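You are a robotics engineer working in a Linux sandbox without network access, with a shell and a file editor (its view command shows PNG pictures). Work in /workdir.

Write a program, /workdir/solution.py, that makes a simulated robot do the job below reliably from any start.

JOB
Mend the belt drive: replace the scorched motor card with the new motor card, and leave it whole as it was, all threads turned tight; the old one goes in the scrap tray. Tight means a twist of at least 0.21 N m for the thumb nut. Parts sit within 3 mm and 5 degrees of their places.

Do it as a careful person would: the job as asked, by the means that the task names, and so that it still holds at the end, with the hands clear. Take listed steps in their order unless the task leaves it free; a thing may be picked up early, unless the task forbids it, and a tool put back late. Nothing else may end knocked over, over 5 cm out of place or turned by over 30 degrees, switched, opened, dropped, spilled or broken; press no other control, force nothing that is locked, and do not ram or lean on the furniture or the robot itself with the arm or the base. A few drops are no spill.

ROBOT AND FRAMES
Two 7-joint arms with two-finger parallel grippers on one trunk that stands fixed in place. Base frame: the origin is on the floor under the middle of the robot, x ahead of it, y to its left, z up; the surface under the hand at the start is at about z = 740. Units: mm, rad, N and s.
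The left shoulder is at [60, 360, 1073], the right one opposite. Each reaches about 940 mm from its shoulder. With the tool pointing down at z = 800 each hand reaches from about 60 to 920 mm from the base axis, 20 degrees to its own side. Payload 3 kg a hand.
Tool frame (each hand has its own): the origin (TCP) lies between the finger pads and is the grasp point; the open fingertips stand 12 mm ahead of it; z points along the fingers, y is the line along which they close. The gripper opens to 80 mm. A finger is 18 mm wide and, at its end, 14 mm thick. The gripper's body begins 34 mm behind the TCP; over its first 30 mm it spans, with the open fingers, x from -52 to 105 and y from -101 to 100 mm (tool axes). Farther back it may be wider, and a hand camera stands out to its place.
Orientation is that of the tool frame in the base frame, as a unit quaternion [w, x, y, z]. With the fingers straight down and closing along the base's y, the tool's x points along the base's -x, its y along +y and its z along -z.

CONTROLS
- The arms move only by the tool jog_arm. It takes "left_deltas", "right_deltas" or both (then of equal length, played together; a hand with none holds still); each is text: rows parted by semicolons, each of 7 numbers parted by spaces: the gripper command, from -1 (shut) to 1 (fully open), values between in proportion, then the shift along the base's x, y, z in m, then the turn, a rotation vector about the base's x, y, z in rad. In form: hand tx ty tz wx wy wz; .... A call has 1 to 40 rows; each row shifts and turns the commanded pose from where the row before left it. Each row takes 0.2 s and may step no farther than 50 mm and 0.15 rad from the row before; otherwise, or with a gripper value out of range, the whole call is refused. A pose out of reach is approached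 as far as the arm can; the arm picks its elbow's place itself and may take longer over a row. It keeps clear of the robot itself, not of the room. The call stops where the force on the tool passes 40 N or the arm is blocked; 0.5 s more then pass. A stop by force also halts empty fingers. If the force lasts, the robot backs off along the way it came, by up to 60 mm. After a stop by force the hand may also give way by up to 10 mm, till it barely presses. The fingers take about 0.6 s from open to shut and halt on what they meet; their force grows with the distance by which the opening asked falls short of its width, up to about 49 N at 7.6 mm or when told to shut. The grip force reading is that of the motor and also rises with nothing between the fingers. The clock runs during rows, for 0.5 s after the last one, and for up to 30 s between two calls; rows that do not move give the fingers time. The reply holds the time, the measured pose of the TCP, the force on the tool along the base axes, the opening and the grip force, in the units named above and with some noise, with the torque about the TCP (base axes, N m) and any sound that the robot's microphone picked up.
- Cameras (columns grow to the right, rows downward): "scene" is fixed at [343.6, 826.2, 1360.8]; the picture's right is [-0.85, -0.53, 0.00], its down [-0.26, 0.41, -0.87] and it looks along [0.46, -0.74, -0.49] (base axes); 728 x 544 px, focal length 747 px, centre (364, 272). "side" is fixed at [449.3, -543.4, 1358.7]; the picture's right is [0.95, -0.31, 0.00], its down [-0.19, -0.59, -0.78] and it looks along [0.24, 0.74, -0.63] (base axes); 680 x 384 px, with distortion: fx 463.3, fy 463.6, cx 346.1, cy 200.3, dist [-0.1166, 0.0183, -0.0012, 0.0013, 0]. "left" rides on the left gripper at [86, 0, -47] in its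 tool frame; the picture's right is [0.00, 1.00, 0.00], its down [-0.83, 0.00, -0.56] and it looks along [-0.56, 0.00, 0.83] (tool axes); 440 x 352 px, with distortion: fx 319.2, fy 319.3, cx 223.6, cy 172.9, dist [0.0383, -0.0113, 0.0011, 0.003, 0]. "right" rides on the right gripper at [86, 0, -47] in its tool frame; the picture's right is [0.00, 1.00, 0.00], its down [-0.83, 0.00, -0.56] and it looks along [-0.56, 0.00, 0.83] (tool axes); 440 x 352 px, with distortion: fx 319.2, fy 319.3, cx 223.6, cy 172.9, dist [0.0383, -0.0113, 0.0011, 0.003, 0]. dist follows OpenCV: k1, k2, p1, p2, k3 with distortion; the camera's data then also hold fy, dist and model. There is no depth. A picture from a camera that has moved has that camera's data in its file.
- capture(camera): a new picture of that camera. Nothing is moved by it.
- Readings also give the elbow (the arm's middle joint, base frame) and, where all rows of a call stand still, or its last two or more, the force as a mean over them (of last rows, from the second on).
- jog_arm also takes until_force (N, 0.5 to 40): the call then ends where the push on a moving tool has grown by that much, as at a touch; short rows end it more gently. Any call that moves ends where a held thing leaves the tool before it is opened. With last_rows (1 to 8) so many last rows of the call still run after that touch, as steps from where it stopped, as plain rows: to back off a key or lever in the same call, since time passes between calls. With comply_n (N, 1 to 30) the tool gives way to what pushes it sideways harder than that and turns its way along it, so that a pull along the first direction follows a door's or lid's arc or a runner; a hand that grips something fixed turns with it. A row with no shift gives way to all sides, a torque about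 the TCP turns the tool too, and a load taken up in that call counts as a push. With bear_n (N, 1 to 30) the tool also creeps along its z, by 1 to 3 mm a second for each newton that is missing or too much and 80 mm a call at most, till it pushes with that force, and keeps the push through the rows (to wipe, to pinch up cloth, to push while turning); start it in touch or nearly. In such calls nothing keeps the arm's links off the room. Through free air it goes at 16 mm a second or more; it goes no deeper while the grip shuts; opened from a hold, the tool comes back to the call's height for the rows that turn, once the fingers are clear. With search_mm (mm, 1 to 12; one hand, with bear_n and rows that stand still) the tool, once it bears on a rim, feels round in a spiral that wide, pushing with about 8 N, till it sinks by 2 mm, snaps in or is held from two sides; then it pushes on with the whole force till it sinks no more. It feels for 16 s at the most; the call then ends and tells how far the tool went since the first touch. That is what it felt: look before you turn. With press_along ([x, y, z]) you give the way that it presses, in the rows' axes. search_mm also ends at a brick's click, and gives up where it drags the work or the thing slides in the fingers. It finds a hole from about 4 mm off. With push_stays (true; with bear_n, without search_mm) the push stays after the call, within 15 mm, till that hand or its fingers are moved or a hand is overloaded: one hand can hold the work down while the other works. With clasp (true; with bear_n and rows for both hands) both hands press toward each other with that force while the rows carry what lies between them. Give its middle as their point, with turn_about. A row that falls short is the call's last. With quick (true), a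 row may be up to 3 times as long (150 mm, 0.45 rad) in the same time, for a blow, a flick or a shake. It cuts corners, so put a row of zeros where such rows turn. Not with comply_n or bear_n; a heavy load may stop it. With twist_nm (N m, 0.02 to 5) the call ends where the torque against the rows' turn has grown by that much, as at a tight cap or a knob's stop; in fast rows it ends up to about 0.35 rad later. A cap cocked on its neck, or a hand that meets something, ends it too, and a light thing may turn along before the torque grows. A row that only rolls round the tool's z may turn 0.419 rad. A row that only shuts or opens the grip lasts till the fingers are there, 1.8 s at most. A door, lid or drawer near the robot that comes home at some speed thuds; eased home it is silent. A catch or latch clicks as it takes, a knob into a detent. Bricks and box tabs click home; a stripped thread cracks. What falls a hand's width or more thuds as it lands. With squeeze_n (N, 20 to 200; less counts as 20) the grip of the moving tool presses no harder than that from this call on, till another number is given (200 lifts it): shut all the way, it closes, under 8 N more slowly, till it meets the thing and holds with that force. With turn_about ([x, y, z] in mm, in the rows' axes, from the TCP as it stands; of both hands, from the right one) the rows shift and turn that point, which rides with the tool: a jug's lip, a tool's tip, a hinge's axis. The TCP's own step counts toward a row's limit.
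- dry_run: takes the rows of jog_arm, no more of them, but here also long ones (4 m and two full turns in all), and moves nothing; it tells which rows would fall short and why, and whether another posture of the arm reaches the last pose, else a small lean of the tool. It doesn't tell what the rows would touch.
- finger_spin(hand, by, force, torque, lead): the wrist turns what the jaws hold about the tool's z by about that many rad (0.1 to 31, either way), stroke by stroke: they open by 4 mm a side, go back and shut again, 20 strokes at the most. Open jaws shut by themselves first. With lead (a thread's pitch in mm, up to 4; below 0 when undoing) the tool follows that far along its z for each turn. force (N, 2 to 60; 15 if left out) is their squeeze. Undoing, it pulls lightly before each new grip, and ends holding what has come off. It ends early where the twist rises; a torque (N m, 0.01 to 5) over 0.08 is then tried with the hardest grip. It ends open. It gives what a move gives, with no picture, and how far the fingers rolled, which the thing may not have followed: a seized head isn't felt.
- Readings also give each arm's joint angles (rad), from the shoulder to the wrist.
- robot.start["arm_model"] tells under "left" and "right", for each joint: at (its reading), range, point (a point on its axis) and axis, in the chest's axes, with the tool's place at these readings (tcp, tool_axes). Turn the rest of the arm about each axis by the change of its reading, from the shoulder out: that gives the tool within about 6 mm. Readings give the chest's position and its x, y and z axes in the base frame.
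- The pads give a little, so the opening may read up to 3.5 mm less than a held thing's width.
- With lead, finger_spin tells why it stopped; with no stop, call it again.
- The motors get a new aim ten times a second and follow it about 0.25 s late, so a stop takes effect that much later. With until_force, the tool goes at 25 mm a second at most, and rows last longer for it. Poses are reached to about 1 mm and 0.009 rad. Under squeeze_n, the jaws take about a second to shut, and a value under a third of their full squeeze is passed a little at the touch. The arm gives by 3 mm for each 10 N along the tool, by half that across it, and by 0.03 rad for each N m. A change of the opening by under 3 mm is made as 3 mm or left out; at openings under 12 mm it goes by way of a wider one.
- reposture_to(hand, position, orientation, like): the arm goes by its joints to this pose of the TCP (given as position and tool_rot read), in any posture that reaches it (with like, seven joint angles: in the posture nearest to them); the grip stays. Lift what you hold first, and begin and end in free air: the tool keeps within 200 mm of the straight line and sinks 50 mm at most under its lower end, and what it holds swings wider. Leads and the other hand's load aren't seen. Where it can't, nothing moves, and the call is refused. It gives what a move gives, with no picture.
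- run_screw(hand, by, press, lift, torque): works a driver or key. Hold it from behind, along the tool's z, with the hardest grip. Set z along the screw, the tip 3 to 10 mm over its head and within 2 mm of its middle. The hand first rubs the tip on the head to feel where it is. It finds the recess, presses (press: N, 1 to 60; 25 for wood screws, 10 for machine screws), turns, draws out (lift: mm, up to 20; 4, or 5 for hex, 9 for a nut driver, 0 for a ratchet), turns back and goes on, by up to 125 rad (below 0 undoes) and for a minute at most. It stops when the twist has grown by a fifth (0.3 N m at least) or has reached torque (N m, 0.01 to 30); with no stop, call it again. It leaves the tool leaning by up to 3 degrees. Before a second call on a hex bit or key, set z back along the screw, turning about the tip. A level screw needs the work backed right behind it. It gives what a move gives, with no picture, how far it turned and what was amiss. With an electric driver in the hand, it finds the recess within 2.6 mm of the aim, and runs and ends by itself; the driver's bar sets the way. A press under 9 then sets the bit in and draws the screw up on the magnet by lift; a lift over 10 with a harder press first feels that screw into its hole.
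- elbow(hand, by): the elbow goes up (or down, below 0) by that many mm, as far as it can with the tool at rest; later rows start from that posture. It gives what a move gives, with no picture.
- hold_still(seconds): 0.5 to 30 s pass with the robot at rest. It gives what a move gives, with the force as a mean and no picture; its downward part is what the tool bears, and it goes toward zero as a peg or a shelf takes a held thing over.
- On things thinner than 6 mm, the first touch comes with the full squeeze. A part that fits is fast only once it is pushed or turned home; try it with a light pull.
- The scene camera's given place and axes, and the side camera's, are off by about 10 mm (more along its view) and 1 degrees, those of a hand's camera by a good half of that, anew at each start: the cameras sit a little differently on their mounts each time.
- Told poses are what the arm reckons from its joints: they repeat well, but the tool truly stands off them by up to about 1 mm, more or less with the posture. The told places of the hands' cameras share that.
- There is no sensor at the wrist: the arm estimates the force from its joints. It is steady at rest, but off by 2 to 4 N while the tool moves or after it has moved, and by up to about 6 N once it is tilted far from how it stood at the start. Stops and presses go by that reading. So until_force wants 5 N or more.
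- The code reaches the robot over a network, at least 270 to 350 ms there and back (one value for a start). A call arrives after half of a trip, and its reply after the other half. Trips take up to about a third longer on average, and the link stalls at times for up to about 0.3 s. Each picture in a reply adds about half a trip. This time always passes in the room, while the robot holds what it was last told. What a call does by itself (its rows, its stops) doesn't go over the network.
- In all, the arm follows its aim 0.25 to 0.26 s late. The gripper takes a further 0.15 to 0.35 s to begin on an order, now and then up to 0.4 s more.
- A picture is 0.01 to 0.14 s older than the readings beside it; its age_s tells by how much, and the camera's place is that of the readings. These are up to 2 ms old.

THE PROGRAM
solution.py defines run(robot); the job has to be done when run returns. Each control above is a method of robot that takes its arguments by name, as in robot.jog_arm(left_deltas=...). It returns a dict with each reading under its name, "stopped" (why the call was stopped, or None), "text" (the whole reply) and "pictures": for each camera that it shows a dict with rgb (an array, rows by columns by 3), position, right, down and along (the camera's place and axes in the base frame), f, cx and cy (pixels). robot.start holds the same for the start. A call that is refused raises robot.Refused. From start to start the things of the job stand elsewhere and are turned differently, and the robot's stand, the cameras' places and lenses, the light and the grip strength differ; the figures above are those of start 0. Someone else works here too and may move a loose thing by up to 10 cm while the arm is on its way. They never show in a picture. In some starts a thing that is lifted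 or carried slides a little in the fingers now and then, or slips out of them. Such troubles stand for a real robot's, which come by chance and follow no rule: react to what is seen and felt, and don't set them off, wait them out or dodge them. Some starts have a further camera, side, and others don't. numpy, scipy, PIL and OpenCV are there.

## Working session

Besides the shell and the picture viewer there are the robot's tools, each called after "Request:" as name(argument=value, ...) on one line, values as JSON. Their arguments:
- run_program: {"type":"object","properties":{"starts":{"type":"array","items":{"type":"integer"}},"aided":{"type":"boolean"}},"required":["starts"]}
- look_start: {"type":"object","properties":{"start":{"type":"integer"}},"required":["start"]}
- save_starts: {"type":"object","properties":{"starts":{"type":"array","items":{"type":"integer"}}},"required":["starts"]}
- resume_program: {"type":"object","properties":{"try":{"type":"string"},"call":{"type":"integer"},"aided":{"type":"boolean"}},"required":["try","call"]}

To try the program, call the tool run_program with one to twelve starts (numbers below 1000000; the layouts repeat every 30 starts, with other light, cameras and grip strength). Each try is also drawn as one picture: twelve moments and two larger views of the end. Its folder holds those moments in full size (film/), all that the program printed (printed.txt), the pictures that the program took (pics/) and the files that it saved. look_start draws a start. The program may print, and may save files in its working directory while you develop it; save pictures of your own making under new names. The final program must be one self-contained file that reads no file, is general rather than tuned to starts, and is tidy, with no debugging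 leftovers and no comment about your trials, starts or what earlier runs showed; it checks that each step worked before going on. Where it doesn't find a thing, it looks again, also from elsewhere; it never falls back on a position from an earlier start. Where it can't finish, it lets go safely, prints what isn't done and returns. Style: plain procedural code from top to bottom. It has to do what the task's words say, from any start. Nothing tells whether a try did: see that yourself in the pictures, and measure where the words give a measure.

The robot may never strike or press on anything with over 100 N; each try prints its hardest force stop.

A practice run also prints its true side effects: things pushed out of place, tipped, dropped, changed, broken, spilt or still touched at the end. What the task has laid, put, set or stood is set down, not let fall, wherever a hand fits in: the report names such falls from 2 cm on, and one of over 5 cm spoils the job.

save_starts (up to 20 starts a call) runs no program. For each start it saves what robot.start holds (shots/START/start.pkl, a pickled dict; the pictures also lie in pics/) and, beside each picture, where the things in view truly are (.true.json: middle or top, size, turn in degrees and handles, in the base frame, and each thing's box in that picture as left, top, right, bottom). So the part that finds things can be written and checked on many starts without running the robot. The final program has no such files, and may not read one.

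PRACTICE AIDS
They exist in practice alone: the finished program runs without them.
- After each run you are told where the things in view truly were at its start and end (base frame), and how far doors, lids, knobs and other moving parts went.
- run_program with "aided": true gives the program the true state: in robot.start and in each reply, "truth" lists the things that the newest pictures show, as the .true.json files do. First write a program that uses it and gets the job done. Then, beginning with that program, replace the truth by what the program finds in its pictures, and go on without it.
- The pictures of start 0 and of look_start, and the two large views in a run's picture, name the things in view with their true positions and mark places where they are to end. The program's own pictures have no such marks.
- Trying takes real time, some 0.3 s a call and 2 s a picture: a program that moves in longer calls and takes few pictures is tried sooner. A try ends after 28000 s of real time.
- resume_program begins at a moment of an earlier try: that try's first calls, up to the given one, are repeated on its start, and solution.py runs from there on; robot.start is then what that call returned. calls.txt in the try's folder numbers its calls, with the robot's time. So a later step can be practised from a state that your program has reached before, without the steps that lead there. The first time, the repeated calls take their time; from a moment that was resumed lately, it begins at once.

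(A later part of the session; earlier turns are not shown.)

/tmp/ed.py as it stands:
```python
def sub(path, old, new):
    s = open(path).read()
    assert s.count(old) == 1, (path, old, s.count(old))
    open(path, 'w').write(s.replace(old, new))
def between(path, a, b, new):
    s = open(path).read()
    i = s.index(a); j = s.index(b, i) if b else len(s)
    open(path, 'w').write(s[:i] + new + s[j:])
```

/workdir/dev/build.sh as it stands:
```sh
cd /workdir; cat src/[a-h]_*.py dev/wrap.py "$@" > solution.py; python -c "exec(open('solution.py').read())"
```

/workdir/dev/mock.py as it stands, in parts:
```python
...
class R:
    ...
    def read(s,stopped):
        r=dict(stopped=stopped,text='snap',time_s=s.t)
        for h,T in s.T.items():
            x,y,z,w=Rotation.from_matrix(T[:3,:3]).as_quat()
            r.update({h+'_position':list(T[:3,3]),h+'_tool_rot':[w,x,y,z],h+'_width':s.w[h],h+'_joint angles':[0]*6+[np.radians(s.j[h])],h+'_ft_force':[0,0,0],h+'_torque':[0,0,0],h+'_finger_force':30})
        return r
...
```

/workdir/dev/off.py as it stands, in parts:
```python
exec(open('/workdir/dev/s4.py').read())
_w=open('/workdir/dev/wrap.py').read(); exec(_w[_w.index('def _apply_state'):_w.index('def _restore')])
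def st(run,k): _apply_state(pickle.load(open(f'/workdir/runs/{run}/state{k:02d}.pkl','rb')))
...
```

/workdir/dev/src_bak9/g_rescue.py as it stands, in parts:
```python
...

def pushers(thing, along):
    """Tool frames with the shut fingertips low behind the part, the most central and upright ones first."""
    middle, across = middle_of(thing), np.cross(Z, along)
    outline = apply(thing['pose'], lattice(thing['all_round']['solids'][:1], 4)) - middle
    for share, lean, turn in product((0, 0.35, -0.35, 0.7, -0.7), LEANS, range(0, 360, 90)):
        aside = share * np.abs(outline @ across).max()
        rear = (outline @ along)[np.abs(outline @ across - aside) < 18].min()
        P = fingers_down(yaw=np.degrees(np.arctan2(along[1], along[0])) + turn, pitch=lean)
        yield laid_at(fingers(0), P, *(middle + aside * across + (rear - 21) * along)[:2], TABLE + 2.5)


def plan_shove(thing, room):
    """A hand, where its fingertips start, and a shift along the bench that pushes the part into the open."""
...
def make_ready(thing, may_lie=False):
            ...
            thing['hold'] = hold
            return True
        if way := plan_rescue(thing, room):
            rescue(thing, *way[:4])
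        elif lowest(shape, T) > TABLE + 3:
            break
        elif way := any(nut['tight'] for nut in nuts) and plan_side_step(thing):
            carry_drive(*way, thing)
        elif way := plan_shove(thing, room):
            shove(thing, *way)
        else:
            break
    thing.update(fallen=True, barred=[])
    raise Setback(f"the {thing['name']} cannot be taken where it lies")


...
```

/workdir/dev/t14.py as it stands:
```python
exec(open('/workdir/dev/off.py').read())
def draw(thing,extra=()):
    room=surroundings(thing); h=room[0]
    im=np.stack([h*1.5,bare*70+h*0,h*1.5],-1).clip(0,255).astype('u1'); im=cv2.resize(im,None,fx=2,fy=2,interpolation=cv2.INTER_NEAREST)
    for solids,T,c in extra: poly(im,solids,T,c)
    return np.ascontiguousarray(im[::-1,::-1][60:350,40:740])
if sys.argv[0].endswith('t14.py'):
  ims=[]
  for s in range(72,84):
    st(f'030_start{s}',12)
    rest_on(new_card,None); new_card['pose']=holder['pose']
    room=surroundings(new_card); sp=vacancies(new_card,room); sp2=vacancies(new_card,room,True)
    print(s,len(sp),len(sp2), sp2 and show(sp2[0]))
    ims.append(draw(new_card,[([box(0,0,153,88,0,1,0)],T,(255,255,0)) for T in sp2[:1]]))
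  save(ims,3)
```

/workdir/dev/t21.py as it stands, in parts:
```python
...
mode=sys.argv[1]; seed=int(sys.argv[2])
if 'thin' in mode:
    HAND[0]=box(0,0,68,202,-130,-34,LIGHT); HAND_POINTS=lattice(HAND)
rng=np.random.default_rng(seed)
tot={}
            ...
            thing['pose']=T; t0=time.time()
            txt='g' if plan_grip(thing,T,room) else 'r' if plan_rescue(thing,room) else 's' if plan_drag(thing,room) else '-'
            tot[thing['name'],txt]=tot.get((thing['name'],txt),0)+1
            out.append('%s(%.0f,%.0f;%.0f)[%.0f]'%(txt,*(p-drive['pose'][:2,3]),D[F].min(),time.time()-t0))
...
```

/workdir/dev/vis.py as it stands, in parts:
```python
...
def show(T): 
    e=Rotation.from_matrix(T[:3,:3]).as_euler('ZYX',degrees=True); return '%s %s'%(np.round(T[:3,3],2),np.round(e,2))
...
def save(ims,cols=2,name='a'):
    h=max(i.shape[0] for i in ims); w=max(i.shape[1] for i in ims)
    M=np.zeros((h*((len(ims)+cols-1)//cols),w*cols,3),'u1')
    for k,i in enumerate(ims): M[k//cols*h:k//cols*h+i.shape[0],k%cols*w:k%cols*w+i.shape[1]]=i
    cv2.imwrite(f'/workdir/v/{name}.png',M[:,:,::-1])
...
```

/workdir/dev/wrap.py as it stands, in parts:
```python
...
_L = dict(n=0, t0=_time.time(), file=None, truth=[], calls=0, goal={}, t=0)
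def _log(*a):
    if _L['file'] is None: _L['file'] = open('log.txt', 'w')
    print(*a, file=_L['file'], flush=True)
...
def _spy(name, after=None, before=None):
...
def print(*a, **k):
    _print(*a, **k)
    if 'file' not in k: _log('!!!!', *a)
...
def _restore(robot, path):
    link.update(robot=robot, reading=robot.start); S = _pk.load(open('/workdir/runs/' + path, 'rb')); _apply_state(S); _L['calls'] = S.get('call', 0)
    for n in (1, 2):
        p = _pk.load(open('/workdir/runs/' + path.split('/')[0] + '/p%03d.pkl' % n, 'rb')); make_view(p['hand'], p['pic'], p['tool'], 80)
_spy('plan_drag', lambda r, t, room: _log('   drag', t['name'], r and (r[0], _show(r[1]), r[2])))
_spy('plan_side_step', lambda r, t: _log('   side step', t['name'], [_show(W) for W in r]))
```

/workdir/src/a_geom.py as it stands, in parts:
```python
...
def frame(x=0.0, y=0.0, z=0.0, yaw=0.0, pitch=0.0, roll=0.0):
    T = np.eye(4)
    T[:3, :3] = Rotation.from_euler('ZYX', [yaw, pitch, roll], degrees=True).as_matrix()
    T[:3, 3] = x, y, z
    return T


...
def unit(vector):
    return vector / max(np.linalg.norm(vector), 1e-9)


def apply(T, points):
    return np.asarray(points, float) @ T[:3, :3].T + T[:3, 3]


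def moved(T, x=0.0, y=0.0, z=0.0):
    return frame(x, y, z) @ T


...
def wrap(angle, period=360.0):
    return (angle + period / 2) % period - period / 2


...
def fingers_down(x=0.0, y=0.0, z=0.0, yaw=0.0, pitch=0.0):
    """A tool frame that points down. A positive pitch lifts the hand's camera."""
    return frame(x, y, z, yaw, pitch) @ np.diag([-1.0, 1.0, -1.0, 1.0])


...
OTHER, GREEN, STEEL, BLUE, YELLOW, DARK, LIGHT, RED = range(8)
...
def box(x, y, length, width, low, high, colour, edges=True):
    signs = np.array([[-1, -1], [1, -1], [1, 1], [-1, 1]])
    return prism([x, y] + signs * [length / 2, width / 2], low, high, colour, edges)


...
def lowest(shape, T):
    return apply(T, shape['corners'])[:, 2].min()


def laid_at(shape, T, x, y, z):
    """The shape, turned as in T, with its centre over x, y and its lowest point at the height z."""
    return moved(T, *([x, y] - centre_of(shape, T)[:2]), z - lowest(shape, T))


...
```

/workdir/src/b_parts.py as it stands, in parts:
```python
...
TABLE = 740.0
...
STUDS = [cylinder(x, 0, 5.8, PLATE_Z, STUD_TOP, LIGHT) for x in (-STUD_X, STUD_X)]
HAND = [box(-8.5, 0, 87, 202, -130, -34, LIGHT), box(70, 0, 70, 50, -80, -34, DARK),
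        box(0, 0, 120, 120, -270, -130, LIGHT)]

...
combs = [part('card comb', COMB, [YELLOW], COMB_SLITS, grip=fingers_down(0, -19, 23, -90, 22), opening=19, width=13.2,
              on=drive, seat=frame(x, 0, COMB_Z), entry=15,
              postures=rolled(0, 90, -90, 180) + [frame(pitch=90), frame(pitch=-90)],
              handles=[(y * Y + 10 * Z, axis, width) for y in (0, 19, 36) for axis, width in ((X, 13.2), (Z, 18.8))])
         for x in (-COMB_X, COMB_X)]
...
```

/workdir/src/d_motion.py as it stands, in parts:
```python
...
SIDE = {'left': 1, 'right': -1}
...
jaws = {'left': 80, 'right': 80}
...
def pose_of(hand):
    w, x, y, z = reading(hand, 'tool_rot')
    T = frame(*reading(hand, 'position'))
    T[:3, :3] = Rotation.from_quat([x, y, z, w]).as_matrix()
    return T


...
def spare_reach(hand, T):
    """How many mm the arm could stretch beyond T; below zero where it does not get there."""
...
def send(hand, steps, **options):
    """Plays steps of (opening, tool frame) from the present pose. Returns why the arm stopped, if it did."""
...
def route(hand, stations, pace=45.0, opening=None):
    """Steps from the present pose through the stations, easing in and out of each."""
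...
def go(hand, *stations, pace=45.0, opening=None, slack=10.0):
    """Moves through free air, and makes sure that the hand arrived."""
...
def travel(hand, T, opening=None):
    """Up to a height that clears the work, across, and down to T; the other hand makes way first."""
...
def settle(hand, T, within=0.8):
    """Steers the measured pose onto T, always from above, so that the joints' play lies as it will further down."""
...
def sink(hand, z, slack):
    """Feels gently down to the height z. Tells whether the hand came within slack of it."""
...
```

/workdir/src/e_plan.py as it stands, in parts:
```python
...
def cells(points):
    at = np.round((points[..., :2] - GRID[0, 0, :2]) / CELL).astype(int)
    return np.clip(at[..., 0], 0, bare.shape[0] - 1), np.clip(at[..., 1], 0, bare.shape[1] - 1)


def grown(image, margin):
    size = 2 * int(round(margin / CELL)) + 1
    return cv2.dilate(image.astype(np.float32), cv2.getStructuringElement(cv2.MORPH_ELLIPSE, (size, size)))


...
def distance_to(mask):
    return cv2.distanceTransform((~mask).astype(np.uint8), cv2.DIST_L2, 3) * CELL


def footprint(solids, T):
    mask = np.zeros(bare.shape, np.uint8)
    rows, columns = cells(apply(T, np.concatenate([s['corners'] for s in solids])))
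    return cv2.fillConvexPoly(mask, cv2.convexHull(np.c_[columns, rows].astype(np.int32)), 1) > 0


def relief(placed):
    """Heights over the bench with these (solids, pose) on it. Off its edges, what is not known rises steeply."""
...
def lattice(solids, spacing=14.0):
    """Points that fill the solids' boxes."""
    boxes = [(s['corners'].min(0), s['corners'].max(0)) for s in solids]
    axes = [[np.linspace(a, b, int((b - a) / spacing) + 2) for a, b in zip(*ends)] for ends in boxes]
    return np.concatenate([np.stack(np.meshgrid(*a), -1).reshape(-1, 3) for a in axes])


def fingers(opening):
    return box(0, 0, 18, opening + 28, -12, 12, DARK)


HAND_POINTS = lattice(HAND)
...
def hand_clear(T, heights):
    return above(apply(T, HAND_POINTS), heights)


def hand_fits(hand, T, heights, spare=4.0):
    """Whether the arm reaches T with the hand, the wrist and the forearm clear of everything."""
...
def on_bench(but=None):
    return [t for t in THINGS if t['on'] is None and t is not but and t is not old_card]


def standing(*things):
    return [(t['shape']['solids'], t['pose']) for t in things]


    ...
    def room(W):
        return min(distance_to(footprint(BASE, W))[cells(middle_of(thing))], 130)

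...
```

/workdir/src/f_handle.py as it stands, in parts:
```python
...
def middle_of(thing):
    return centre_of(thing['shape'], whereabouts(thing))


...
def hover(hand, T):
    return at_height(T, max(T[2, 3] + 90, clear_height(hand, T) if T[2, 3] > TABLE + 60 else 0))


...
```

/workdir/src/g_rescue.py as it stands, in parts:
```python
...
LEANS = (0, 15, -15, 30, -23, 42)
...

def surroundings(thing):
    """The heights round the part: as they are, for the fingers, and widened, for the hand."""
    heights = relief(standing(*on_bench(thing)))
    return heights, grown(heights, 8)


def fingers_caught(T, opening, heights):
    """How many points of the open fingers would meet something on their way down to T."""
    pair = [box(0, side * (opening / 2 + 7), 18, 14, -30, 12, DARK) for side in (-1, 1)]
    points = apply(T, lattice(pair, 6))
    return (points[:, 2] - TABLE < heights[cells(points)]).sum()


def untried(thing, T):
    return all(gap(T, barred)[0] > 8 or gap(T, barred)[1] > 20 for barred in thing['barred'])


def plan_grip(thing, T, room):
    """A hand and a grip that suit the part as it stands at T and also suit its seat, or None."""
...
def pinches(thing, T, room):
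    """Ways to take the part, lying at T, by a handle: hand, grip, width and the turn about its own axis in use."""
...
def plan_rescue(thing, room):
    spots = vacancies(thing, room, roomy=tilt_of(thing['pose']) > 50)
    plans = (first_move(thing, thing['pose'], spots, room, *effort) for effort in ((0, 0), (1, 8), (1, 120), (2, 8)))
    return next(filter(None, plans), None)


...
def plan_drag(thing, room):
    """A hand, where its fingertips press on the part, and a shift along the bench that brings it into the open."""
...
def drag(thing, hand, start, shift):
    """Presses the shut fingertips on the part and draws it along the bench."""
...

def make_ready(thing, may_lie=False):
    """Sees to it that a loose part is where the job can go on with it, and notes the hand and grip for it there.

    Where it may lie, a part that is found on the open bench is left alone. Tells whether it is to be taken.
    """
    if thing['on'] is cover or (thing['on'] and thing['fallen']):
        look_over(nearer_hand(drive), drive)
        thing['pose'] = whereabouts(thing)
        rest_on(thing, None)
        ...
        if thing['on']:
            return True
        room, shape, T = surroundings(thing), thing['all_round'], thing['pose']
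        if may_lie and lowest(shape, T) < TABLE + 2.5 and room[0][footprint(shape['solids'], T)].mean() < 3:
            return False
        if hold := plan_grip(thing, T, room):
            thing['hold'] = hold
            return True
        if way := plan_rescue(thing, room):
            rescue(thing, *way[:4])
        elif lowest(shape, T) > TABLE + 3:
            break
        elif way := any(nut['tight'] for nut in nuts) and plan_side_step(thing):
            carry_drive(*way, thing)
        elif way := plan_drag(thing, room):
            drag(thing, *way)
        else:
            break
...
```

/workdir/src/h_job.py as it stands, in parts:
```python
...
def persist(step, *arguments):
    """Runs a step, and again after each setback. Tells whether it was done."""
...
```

View /workdir/v/a.png

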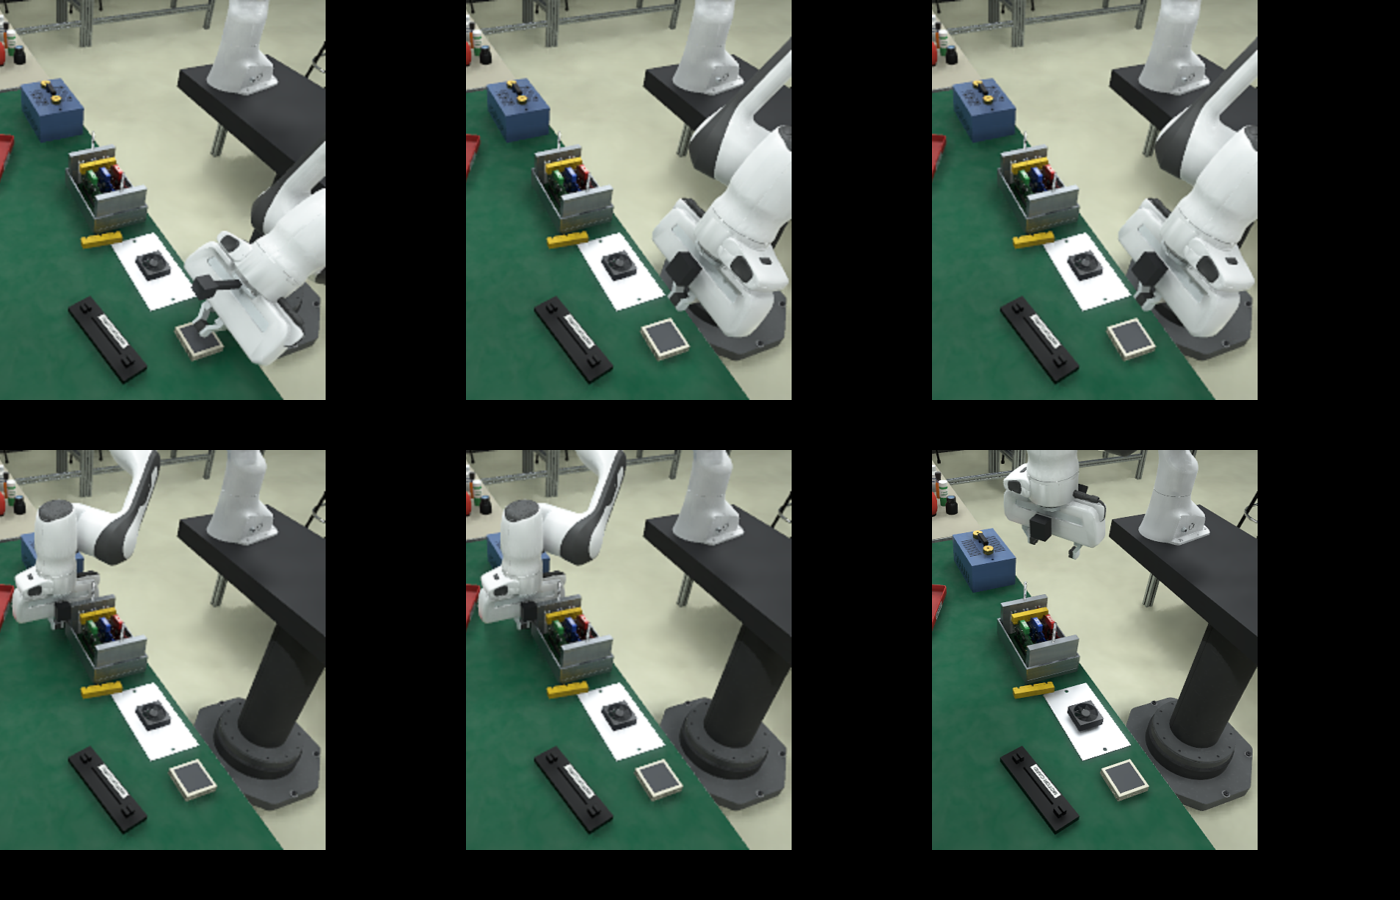

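```bash
cd /workdir && cp src/g_rescue.py dev/g_drag.py && cp dev/src_bak9/g_rescue.py src/g_rescue.py && cp dev/src_bak9/g_rescue.py /tmp/g0.py && cat > /tmp/e3.py <<'EOF'
exec(open('/tmp/ed.py').read())
sub('/workdir/dev/wrap.py',"_spy('plan_drag', lambda r, t, room: _log('   drag'","_spy('plan_shove', lambda r, t, room: _log('   shove'")
sub('/workdir/src/b_parts.py',"""HAND = [box(-8.5, 0, 87, 202, -130, -34, LIGHT), box(70, 0, 70, 50, -80, -34, DARK),
        box(0, 0, 120, 120, -270, -130, LIGHT)]""","""HAND = [box(0, 0, 58, 202, -120, -34, LIGHT), box(26, 0, 158, 46, -90, -34, DARK),
        box(0, 0, 120, 120, -270, -120, LIGHT)]""")
sub('/workdir/src/g_rescue.py',"""    for share, lean, turn in product((0, 0.35, -0.35, 0.7, -0.7), LEANS, range(0, 360, 90)):""",
"""    height = TABLE + (6.5 if np.ptp(outline[:, 2]) > 12 else 2.5)
    for share, lean, turn in product((0, 0.35, -0.35, 0.7, -0.7), LEANS, range(0, 360, 45)):""")
sub('/workdir/src/g_rescue.py',"(rear - 21) * along)[:2], TABLE + 2.5)","(rear - 21) * along)[:2], height)")
EOF
python /tmp/e3.py; sh dev/build.sh; grep -n "HAND" src/*.py | cut -c1-160
python - <<'EOF'
s=open('/workdir/dev/t21.py').read()
s=s.replace("if 'thin' in mode:\n    HAND[0]=box(0,0,68,202,-130,-34,LIGHT); HAND_POINTS=lattice(HAND)\n","_d=open('/workdir/dev/g_drag.py').read(); exec(_d[_d.index('def pressers'):_d.index('def drag(')])\n")
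s=s.replace("'s' if plan_drag(thing,room) else '-'","'s' if plan_shove(thing,room) else 'd' if plan_drag(thing,room) else '-'")
open('/workdir/dev/t21.py','w').write(s)
EOF
(timeout 560 python dev/t21.py now 1 > /tmp/a.txt 2>&1 &  timeout 560 python dev/t21.py now 2 > /tmp/b.txt 2>&1; wait); grep -h -E ' [-d]\(' /tmp/a.txt /tmp/b.txt;  tail -n1 /tmp/a.txt; tail -n1 /tmp/b.txt
```

```text
src/b_parts.py:38:HAND = [box(0, 0, 58, 202, -120, -34, LIGHT), box(26, 0, 158, 46, -90, -34, DARK),
src/d_motion.py:112:    points = [[0, 0, 25]] + [c for s in HAND for c in s['corners']]
src/e_plan.py:67:HAND_POINTS = lattice(HAND)
src/e_plan.py:76:    return above(apply(T, HAND_POINTS), heights)
src/e_plan.py:190:    shadow = [dict(corners=apply(laying, s['corners']) * [1, 1, 0] + [0, 0, TABLE + 1]) for s in HAND]
84 card comb s(121,123;30)[12] -(75,114;8)[11] s(142,111;46)[2]
85 card comb r(125,45;23)[21] s(115,77;19)[5] d(97,-70;15)[5]
85 air filter r(119,36;23)[0] d(-8,-127;4)[21] r(141,58;42)[0]
86 card comb -(26,104;0)[4] s(140,5;38)[3] s(157,50;50)[4]
86 air filter d(133,-27;40)[11] -(98,1;4)[16] d(6,-126;4)[9]
89 air filter r(-21,-154;34)[0] r(11,-149;19)[0] -(103,52;4)[3]
92 card comb s(96,-110;31)[1] s(105,-104;37)[1] d(92,169;46)[13]
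94 air filter r(131,-111;32)[0] d(115,68;11)[14] r(7,-147;19)[0]
84 card comb d(94,-62;15)[7] r(66,-134;4)[11] s(112,-1;11)[6]
85 card comb r(138,58;34)[0] r(150,40;46)[42] d(110,-15;15)[7]
85 air filter d(-3,-146;19)[8] d(107,63;8)[14] d(133,-59;27)[8]
86 card comb -(126,-30;42)[5] d(103,40;4)[5] -(105,-44;31)[7]
86 air filter d(144,-32;49)[10] r(144,5;49)[0] -(110,-7;11)[12]
87 card comb d(106,46;34)[8] r(120,66;15)[55] r(92,-135;15)[50]
88 card comb s(39,-132;15)[3] d(46,-119;4)[5] d(102,-30;4)[8]
89 card comb -(87,130;21)[3] -(148,-107;47)[5] d(153,89;50)[4]
89 air filter r(-11,-131;11)[0] d(117,-98;19)[5] -(110,63;11)[3]
90 card comb s(111,-25;19)[6] d(123,-110;26)[11] s(99,-23;4)[7]
91 card comb d(96,-112;15)[14] r(-37,-167;31)[57] s(104,-56;4)[5]
91 air filter d(116,131;37)[10] s(147,-84;46)[2] s(108,67;4)[10]
[(('air filter', '-'), 2), (('air filter', 'd'), 4), (('air filter', 'g'), 1), (('air filter', 'r'), 24), (('air filter', 's'), 2), (('card comb', '-'), 2), (('card comb', 'd'), 2), (('card comb', 'r'), 17), (('card comb', 's'), 15)]
[(('air filter', '-'), 2), (('air filter', 'd'), 6), (('air filter', 'g'), 1), (('air filter', 'r'), 19), (('air filter', 's'), 5), (('card comb', '-'), 4), (('card comb', 'd'), 9), (('card comb', 'r'), 6), (('card comb', 's'), 17)]
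```

```bash
cd /workdir && cat > /tmp/e4.py <<'EOF'
p='/workdir/src/g_rescue.py'
s=open(p).read()
a=s.index('def pushers(thing'); b=s.index('def make_ready(')
new='''def pushers(thing, along, stance):
    """Tool frames with the shut fingertips low behind the part or, with a stance, on top and that far to its front."""
    middle, across = middle_of(thing), np.cross(Z, along)
    outline = apply(thing['pose'], lattice(thing['all_round']['solids'][:1], 4)) - middle
    for aside in np.array([0, 0.35, -0.35, 0.7, -0.7]) * np.abs(outline @ across).max():
        lane = outline[np.abs(outline @ across - aside) < (5 if stance else 18)]
        rear, top = (lane @ along).min(), middle[2] + lane[:, 2].max()
        ahead = rear + stance * np.ptp(lane @ along) if stance else rear - 21
        height = top - 1.5 if stance else TABLE + (6.5 if top > TABLE + 12 else 2.5)
        for lean, turn in product(LEANS[1:] if stance else LEANS, range(0, 360, 45)):
            P = fingers_down(yaw=np.degrees(np.arctan2(along[1], along[0])) + turn, pitch=lean)
            yield laid_at(fingers(0), P, *(middle + aside * across + ahead * along)[:2], height)


def plan_shove(thing, room):
    """A hand, where its fingertips start, and a shift along the bench that brings the part into the open."""
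    def clear(hand, P):
        return hand_fits(hand, P, heights) and not fingers_caught(P, 0, heights)

    T, solids = thing['pose'], thing['all_round']['solids']
    outline, own = apply(T, lattice(solids[:1], 6)), footprint(solids, T)
    free = own | ((room[0] == 0) & ((grown(~bare, 8) == 0) | (grown(own, 12) > 0)))
    space, heights = distance_to(room[0] > 45), grown(room[0], 4)
    shifts = [apply(frame(yaw=a), length * X) for length in (50, 90, 130) for a in range(0, 360, 10)]
    shifts = [s for s in shifts if free[cells(outline + np.linspace(0, 1, 12)[:, None, None] * s)].all()
              and pinches(thing, moved(T, *s), room)]
    shifts.sort(key=lambda s: 0.3 * np.linalg.norm(s) + 0.3 * s[0] - min(space[cells(middle_of(thing) + s)], 130))
    for stance, shift in product((0, 0.5, 0.8), shifts):
        for P, hand in product(pushers(thing, unit(shift), stance), SIDE):
            if all(clear(hand, moved(P, *t * shift)) for t in (0, 1, 0.5, 0.25, 0.75)) and untried(thing, P):
                return hand, P, shift
    return None


def shove(thing, hand, start, shift):
    """Pushes or draws the part along the bench with the shut fingertips."""
    travel(hand, hover(hand, start), 0)
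    settle(hand, moved(start, z=25))
    thing['fallen'] = True
    thing['barred'].append(start)
    if sink(hand, start[2, 3], 3.5):
        send(hand, route(hand, [start, moved(start, *shift)], 5), until_force=20)
        thing['pose'] = moved(thing['pose'], *(pose_of(hand) - start)[:2, 3])
    go(hand, moved(pose_of(hand), *-3 * unit(shift)[:2], 40), pace=15)


'''
open(p,'w').write(s[:a]+new+s[b:])
s=open('/workdir/dev/t21.py').read()
s=s.replace("_d=open('/workdir/dev/g_drag.py').read(); exec(_d[_d.index('def pressers'):_d.index('def drag(')])\n","")
s=s.replace("'s' if plan_shove(thing,room) else 'd' if plan_drag(thing,room) else '-'","'-' if not (w:=plan_shove(thing,room)) else 's' if lowest(fingers(0),w[1])<747 else 'd'")
open('/workdir/dev/t21.py','w').write(s)
EOF
python /tmp/e4.py; sh dev/build.sh
cat > dev/t22.py <<'EOF'
exec(open('/workdir/dev/t14.py').read())
st('032_start93',14); c=combs[0]; c['pose']=frame(732.7,144.9,747.3,81.7,90,0); room=surroundings(c)
t0=time.time(); w=plan_rescue(c,room); print(w and (w[0],show(c['pose']@w[1]),show(w[3])),time.time()-t0)
t0=time.time(); w=plan_shove(c,room); print(w and (w[0],show(w[1]),w[2]),time.time()-t0)
EOF
(timeout 560 python dev/t21.py now 2 > /tmp/a.txt 2>&1 &  python dev/t22.py; timeout 500 python dev/t17.py; wait); grep -h -E ' [-d]\(' /tmp/a.txt;  tail -n1 /tmp/a.txt; grep -n plan_ dev/t17.py | cut -c1-200
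```

```text
None 1.1544804573059082
None 0.21037602424621582
72 l0l42>6[1s] l0l42>6[1s] l0l42>6[1s] l0l42>6[1s] l30>12[0s] l15l42>6[0s] l15l42>6[0s] l23l42>6[1s]
84 card comb d(94,-62;15)[8] r(66,-134;4)[11] s(112,-1;11)[8]
85 card comb r(138,58;34)[0] r(150,40;46)[42] d(110,-15;15)[4]
85 air filter d(-3,-146;19)[5] d(107,63;8)[11] d(133,-59;27)[6]
86 card comb -(126,-30;42)[1] d(103,40;4)[2] -(105,-44;31)[1]
86 air filter d(144,-32;49)[6] r(144,5;49)[0] -(110,-7;11)[3]
87 card comb -(106,46;34)[5] r(120,66;15)[31] r(92,-135;15)[33]
88 card comb s(39,-132;15)[3] d(46,-119;4)[4] d(102,-30;4)[11]
89 card comb -(87,130;21)[1] -(148,-107;47)[2] -(153,89;50)[2]
89 air filter r(-11,-131;11)[0] d(117,-98;19)[2] -(110,63;11)[1]
90 card comb s(111,-25;19)[4] d(123,-110;26)[9] s(99,-23;4)[5]
91 card comb d(96,-112;15)[4] r(-37,-167;31)[38] s(104,-56;4)[9]
91 air filter d(116,131;37)[14] s(147,-84;46)[4] s(108,67;4)[10]
93 card comb s(123,110;37)[5] s(16,-136;23)[4] d(130,-101;27)[3]
[(('air filter', '-'), 2), (('air filter', 'd'), 6), (('air filter', 'g'), 1), (('air filter', 'r'), 19), (('air filter', 's'), 5), (('card comb', '-'), 6), (('card comb', 'd'), 8), (('card comb', 'r'), 6), (('card comb', 's'), 16)]
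18:            w=plan_rescue(new_card,room)
19:            if not w: txt+='-(%d)'%len(pinches(new_card,new_card['pose'],room))+('shove' if plan_drag(new_card,room) else ''); breakTraceback (most recent call last):
  File "/workdir/dev/t17.py", line 19, in <module>
    if not w: txt+='-(%d)'%len(pinches(new_card,new_card['pose'],room))+('shove' if plan_drag(new_card,room) else ''); break
                                                                                    ^^^^^^^^^
NameError: name 'plan_drag' is not defined
```

```bash
cd /workdir && sed -i 's/plan_drag/plan_shove/' dev/t17.py && cat >> dev/t22.py <<'EOF'
thing=c; T=c['pose']; solids=c['all_round']['solids']
print(len(pinches(c,T,room)), middle_of(c))
outline, own = apply(T, lattice(solids[:1], 6)), footprint(solids, T)
free = own | ((room[0] == 0) & ((grown(~bare, 8) == 0) | (grown(own, 12) > 0)))
shifts = [apply(frame(yaw=a), length * X) for length in (50, 90, 130) for a in range(0, 360, 10)]
for s in shifts:
    if free[cells(outline + np.linspace(0, 1, 12)[:, None, None] * s)].all(): print(s.round(),len(pinches(c,moved(T,*s),room)))
for yaw in (0,180):
  for lean in LEANS:
    P=fingers_down(772,154,757,yaw,lean); print(yaw,lean,round(spare_reach('left',P)),hand_clear(P,room[1]),hand_clear(P,room[0]),hand_fits('left',P,room[1],8))
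save([draw(c,[(solids[:1],T,(255,255,0))])],1)
EOF
python dev/t22.py
```

```text
None 1.350257396697998
None 0.31632542610168457
0 [734.11 154.55 747.3 ]
[ 47. -17.   0.] 0
[49. -9.  0.] 0
[ 85. -31.   0.] 0
[ 89. -16.   0.] 0
[128. -23.   0.] 0
0 0 46 False True False
0 15 -6 False True False
0 -15 88 False False False
0 30 -62 False True False
0 -23 105 False False False
0 42 -107 False True False
180 0 46 False True False
180 15 88 False False False
180 -15 -6 False True False
180 30 116 False False False
180 -23 -35 False True False
180 42 126 False False False
```

View /workdir/v/a.png

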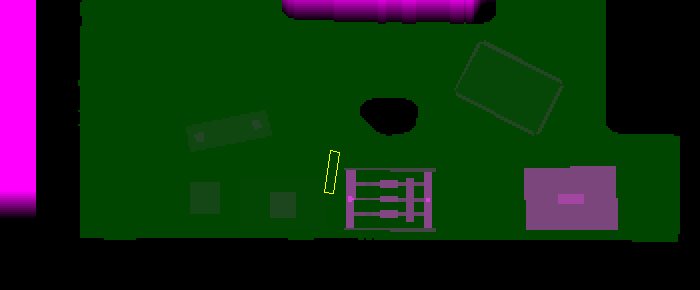

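```bash
cd /workdir && cat > /tmp/e5.py <<'EOF'
exec(open('/tmp/ed.py').read())
p='/workdir/src/g_rescue.py'
sub(p,'''def surroundings(thing):
    """The heights round the part: as they are, for the fingers, and widened, for the hand."""
    heights = relief(standing(*on_bench(thing)))
    return heights, grown(heights, 8)''','''def surroundings(thing, margin=8):
    """The heights round the part: as they are, for the fingers, and widened by the margin, for the hand."""
    heights = relief(standing(*on_bench(thing)))
    return heights, grown(heights, margin)''')
sub(p,'''        return hand_fits(hand, P, heights) and not fingers_caught(P, 0, heights)
''','''        return hand_fits(hand, P, room[1]) and not fingers_caught(P, 0, room[1])
''')
sub(p,"    space, heights = distance_to(room[0] > 45), grown(room[0], 4)\n","    space = distance_to(room[0] > 45)\n")
sub(p,'''        if way := plan_rescue(thing, room):
''','''        if way := plan_rescue(thing, room) or plan_rescue(thing, surroundings(thing, 0)):
''')
sub(p,"        elif way := plan_shove(thing, room):","        elif way := plan_shove(thing, surroundings(thing, 4)) or plan_shove(thing, surroundings(thing, 0)):")
s=open('/workdir/dev/t21.py').read()
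a=s.index("            txt='g'"); b=s.index("            tot[thing")
s=s[:a]+"""            r0,r4=surroundings(thing,0),surroundings(thing,4)
            txt='g' if plan_grip(thing,T,room) else 'r' if plan_rescue(thing,room) else 'R' if plan_rescue(thing,r0) else '-' if not (w:=plan_shove(thing,r4) or plan_shove(thing,r0)) else 's' if lowest(fingers(0),w[1])<747 else 'd'
"""+s[b:]
open('/workdir/dev/t21.py','w').write(s)
s=open('/workdir/dev/t17.py').read()
s=s.replace("w=plan_rescue(new_card,room)","w=plan_rescue(new_card,room) or plan_rescue(new_card,surroundings(new_card,0))").replace("'shove' if plan_shove(new_card,room)","'shove' if plan_shove(new_card,surroundings(new_card,0))")
open('/workdir/dev/t17.py','w').write(s)
EOF
python /tmp/e5.py; sh dev/build.sh; cat > dev/t22.py <<'EOF'
exec(open('/workdir/dev/t14.py').read())
st('032_start93',14); c=combs[0]
for P in (frame(732.7,144.9,747.3,81.7,90,0),frame(732.7,145.4,747.2,92.5,83.6,10.2)):
  c['pose']=P
  for m in (4,0):
    room=surroundings(c,m)
    t0=time.time(); w=plan_rescue(c,room); print(m,w and (w[0],show(c['pose']@w[1]),show(w[3])),time.time()-t0)
    t0=time.time(); w=plan_shove(c,room); print(m,w and (w[0],show(w[1]),w[2]),time.time()-t0)
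EOF
(timeout 575 python dev/t21.py now 2 > /tmp/a.txt 2>&1 &  python dev/t22.py 2>/dev/null; timeout 480 python -u dev/t17.py; wait); grep -h -E ' [-d]\(' /tmp/a.txt;  tail -n1 /tmp/a.txt
```

```text
4 None 1.669970989227295
4 ('left', '[734.65 158.29 767.74] [-100.  -42. -180.]', array([49.24, -8.68,  0.  ])) 1.895240068435669
0 None 0.9754269123077393
0 ('left', '[734.11 154.55 767.74] [-100.  -42. -180.]', array([49.24, -8.68,  0.  ])) 1.6557540893554688
4 None 0.960928201675415
4 ('left', '[734.01 155.   770.12] [-100.  -42. -180.]', array([49.24, -8.68,  0.  ])) 1.0166280269622803
0 None 0.8658530712127686
0 ('left', '[734.01 155.   770.12] [-100.  -42. -180.]', array([49.24, -8.68,  0.  ])) 1.2555315494537354
72 l0l42>6[0s] l0l42>6[0s] l0l42>6[1s] l0l42>6[0s] l30>12[0s] l15l42>6[0s] l15l42>6[1s] l23l42>6[1s]
73 l0l30>12[0s] l0l30>12[0s] l0l30>12[0s] l0l30>12[0s] l15l30>12[0s] -(0)shove[2s] l15l30>12[0s] l0l30>12[1s]
74 l0l30>12[1s] l15l30>12[0s] l0l30>12[0s] l15l30>12[2s] l30>12[0s] l42>6[0s] -(0)shove[1s] l42>6[0s]
75 l0l42>6[0s] -(0)[1s] l0l42>6[0s] l30l30>12[1s] l0l30>12[1s] l0l30>12[1s] l0l30>12[1s] -(0)shove[2s]
76 l15l30>12[0s] l15l42>6[1s] l15l30>12[1s] l15l42>6[1s] l15l30>12[0s] l30>12[0s] l0l42>6[1s] -(0)shove[3s]
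77 l0l42>6[0s] l15l42>6[1s] l0l42>6[0s] l15l42>6[1s] l42l42>6[1s] l23l42>6[0s] l0l30>12[1s] l15l42>6[1s]
78 l0l30>12[0s] l15l42>6[1s] l0l30>12[1s] l15l30>12[1s] -(0)shove[2s] -(0)shove[9s] l15l30>12[1s] -(0)shove[2s]
79 l0l30>12[1s] l0l30>12[1s] l0l30>12[1s] l0l30>12[0s] l30>12[0s] -(0)shove[1s] -(0)shove[2s] l30>12[0s]
80 l0l42>6[1s] l0l42>6[1s] l0l42>6[1s] l0l42>6[1s] l42>6[0s] -(0)shove[1s] l15l42>6[1s] l15l42>6[1s]
81 l30-(4)shove[82s] -(8)[55s] -(12)[52s] -(8)shove[34s] l0-(4)shove[34s] -(6)[34s] -(0)shove[2s] -(14)shove[52s]
84 card comb d(94,-62;15)[8] r(66,-134;4)[13] R(112,-1;11)[1]
85 card comb r(138,58;34)[0] r(150,40;46)[40] d(110,-15;15)[8]
85 air filter d(-3,-146;19)[32] s(107,63;8)[17] d(133,-59;27)[15]
86 card comb -(126,-30;42)[5] d(103,40;4)[5] -(105,-44;31)[4]
86 air filter d(144,-32;49)[7] r(144,5;49)[0] d(110,-7;11)[10]
88 card comb s(39,-132;15)[4] d(46,-119;4)[4] R(102,-30;4)[14]
89 card comb -(87,130;21)[3] -(148,-107;47)[5] R(153,89;50)[1]
89 air filter r(-11,-131;11)[0] d(117,-98;19)[4] -(110,63;11)[2]
90 card comb s(111,-25;19)[8] d(123,-110;26)[12] s(99,-23;4)[7]
91 air filter d(116,131;37)[11] R(147,-84;46)[2] R(108,67;4)[2]
93 card comb R(123,110;37)[16] s(16,-136;23)[5] d(130,-101;27)[17]
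93 card comb R(123,110;37)[16] s(16,-136;23)[5] d(130,-101;27)[17]
```

```bash
cd /workdir && cat > dev/e16.py <<'EOF'
def _run(robot):
    _restore(robot, '032_start93/state14.pkl'); _L['calls'] = 280
    c = combs[0]
    c.update(fallen=True, pose=frame(661, 82, 740, -90)); jaws['left'] = 10
    ok = persist(refit, c)
    _log('comb done', ok)
EOF
sh dev/build.sh dev/e16.py
```

```text
(no output)
```

Request:
resume_program(try="032_start93", call=280, aided=true)

```text
start 93: the program ran to its end; ended at 1193 s after 147 calls; force stops 1, the hardest at 40 N; side effects: none; picture: runs/035_start93/film.png
truly, at the start (base frame, mm): drive chassis middle [739.0, 97.0, 810.0], turned -131.0 degrees; drive cover middle [739.0, 97.0, 842.0], turned -131.0 degrees; motor card middle [816.0, 361.0, 781.0], turned -78.0 degrees; thumb nut middle [790.0, 155.0, 878.0], turned -131.0 degrees; thumb nut middle [689.0, 39.0, 878.0], turned -131.0 degrees; scrap top [903.0, -200.0, 744.0], turned -118.0 degrees; card holder middle [816.0, 361.0, 752.0], turned -78.0 degrees; scrap tray middle [903.0, -200.0, 752.0], turned -118.0 degrees
truly, at the end (base frame, mm): drive chassis middle [679.0, 39.0, 810.0], turned -90.0 degrees; card comb middle [680.0, 81.0, 814.0], turned 90.0 degrees; card comb middle [679.0, -2.0, 814.0], turned -90.0 degrees; fan plate middle [668.0, 252.0, 750.0], turned -90.0 degrees; air filter middle [680.0, 408.0, 747.0], turned -90.0 degrees; drive cover middle [681.0, -325.0, 794.0], turned -90.0 degrees; speed card middle [709.0, 39.0, 791.0], turned -90.0 degrees; motor card middle [679.0, 39.0, 791.0], turned -90.0 degrees; brake card middle [649.0, 40.0, 791.0], turned -90.0 degrees; thumb nut middle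 [681.0, -279.0, 830.0], turned -45.0 degrees; thumb nut middle [681.0, -371.0, 830.0], turned -33.0 degrees; scorched motor card middle [920.0, -212.0, 747.0], turned -118.0 degrees; scrap top [903.0, -200.0, 744.0], turned -118.0 degrees; card holder middle [816.0, 361.0, 752.0], turned -78.0 degrees; scrap tray middle [903.0, -200.0, 752.0], turned -118.0 degrees; leaflet middle [1129.0, 41.0, 873.0], turned -91.0 degrees
Setback: the card comb cannot be taken where it lies.
solution.py:2073: UserWarning: Gimbal lock detected. Setting third angle to zero since it is not possible to uniquely determine all angles.
  if after: after(r, *a, **k)
Setback: the card comb cannot be taken where it lies.
Setback: the card comb cannot be taken where it lies.
Setback: the card comb cannot be taken where it lies.
Setback: the card comb cannot be taken where it lies.
Setback: the card comb cannot be taken where it lies.
Setback: the card comb slipped out of the fingers.
sim 1192 real 708 calls 427 pics 45
```

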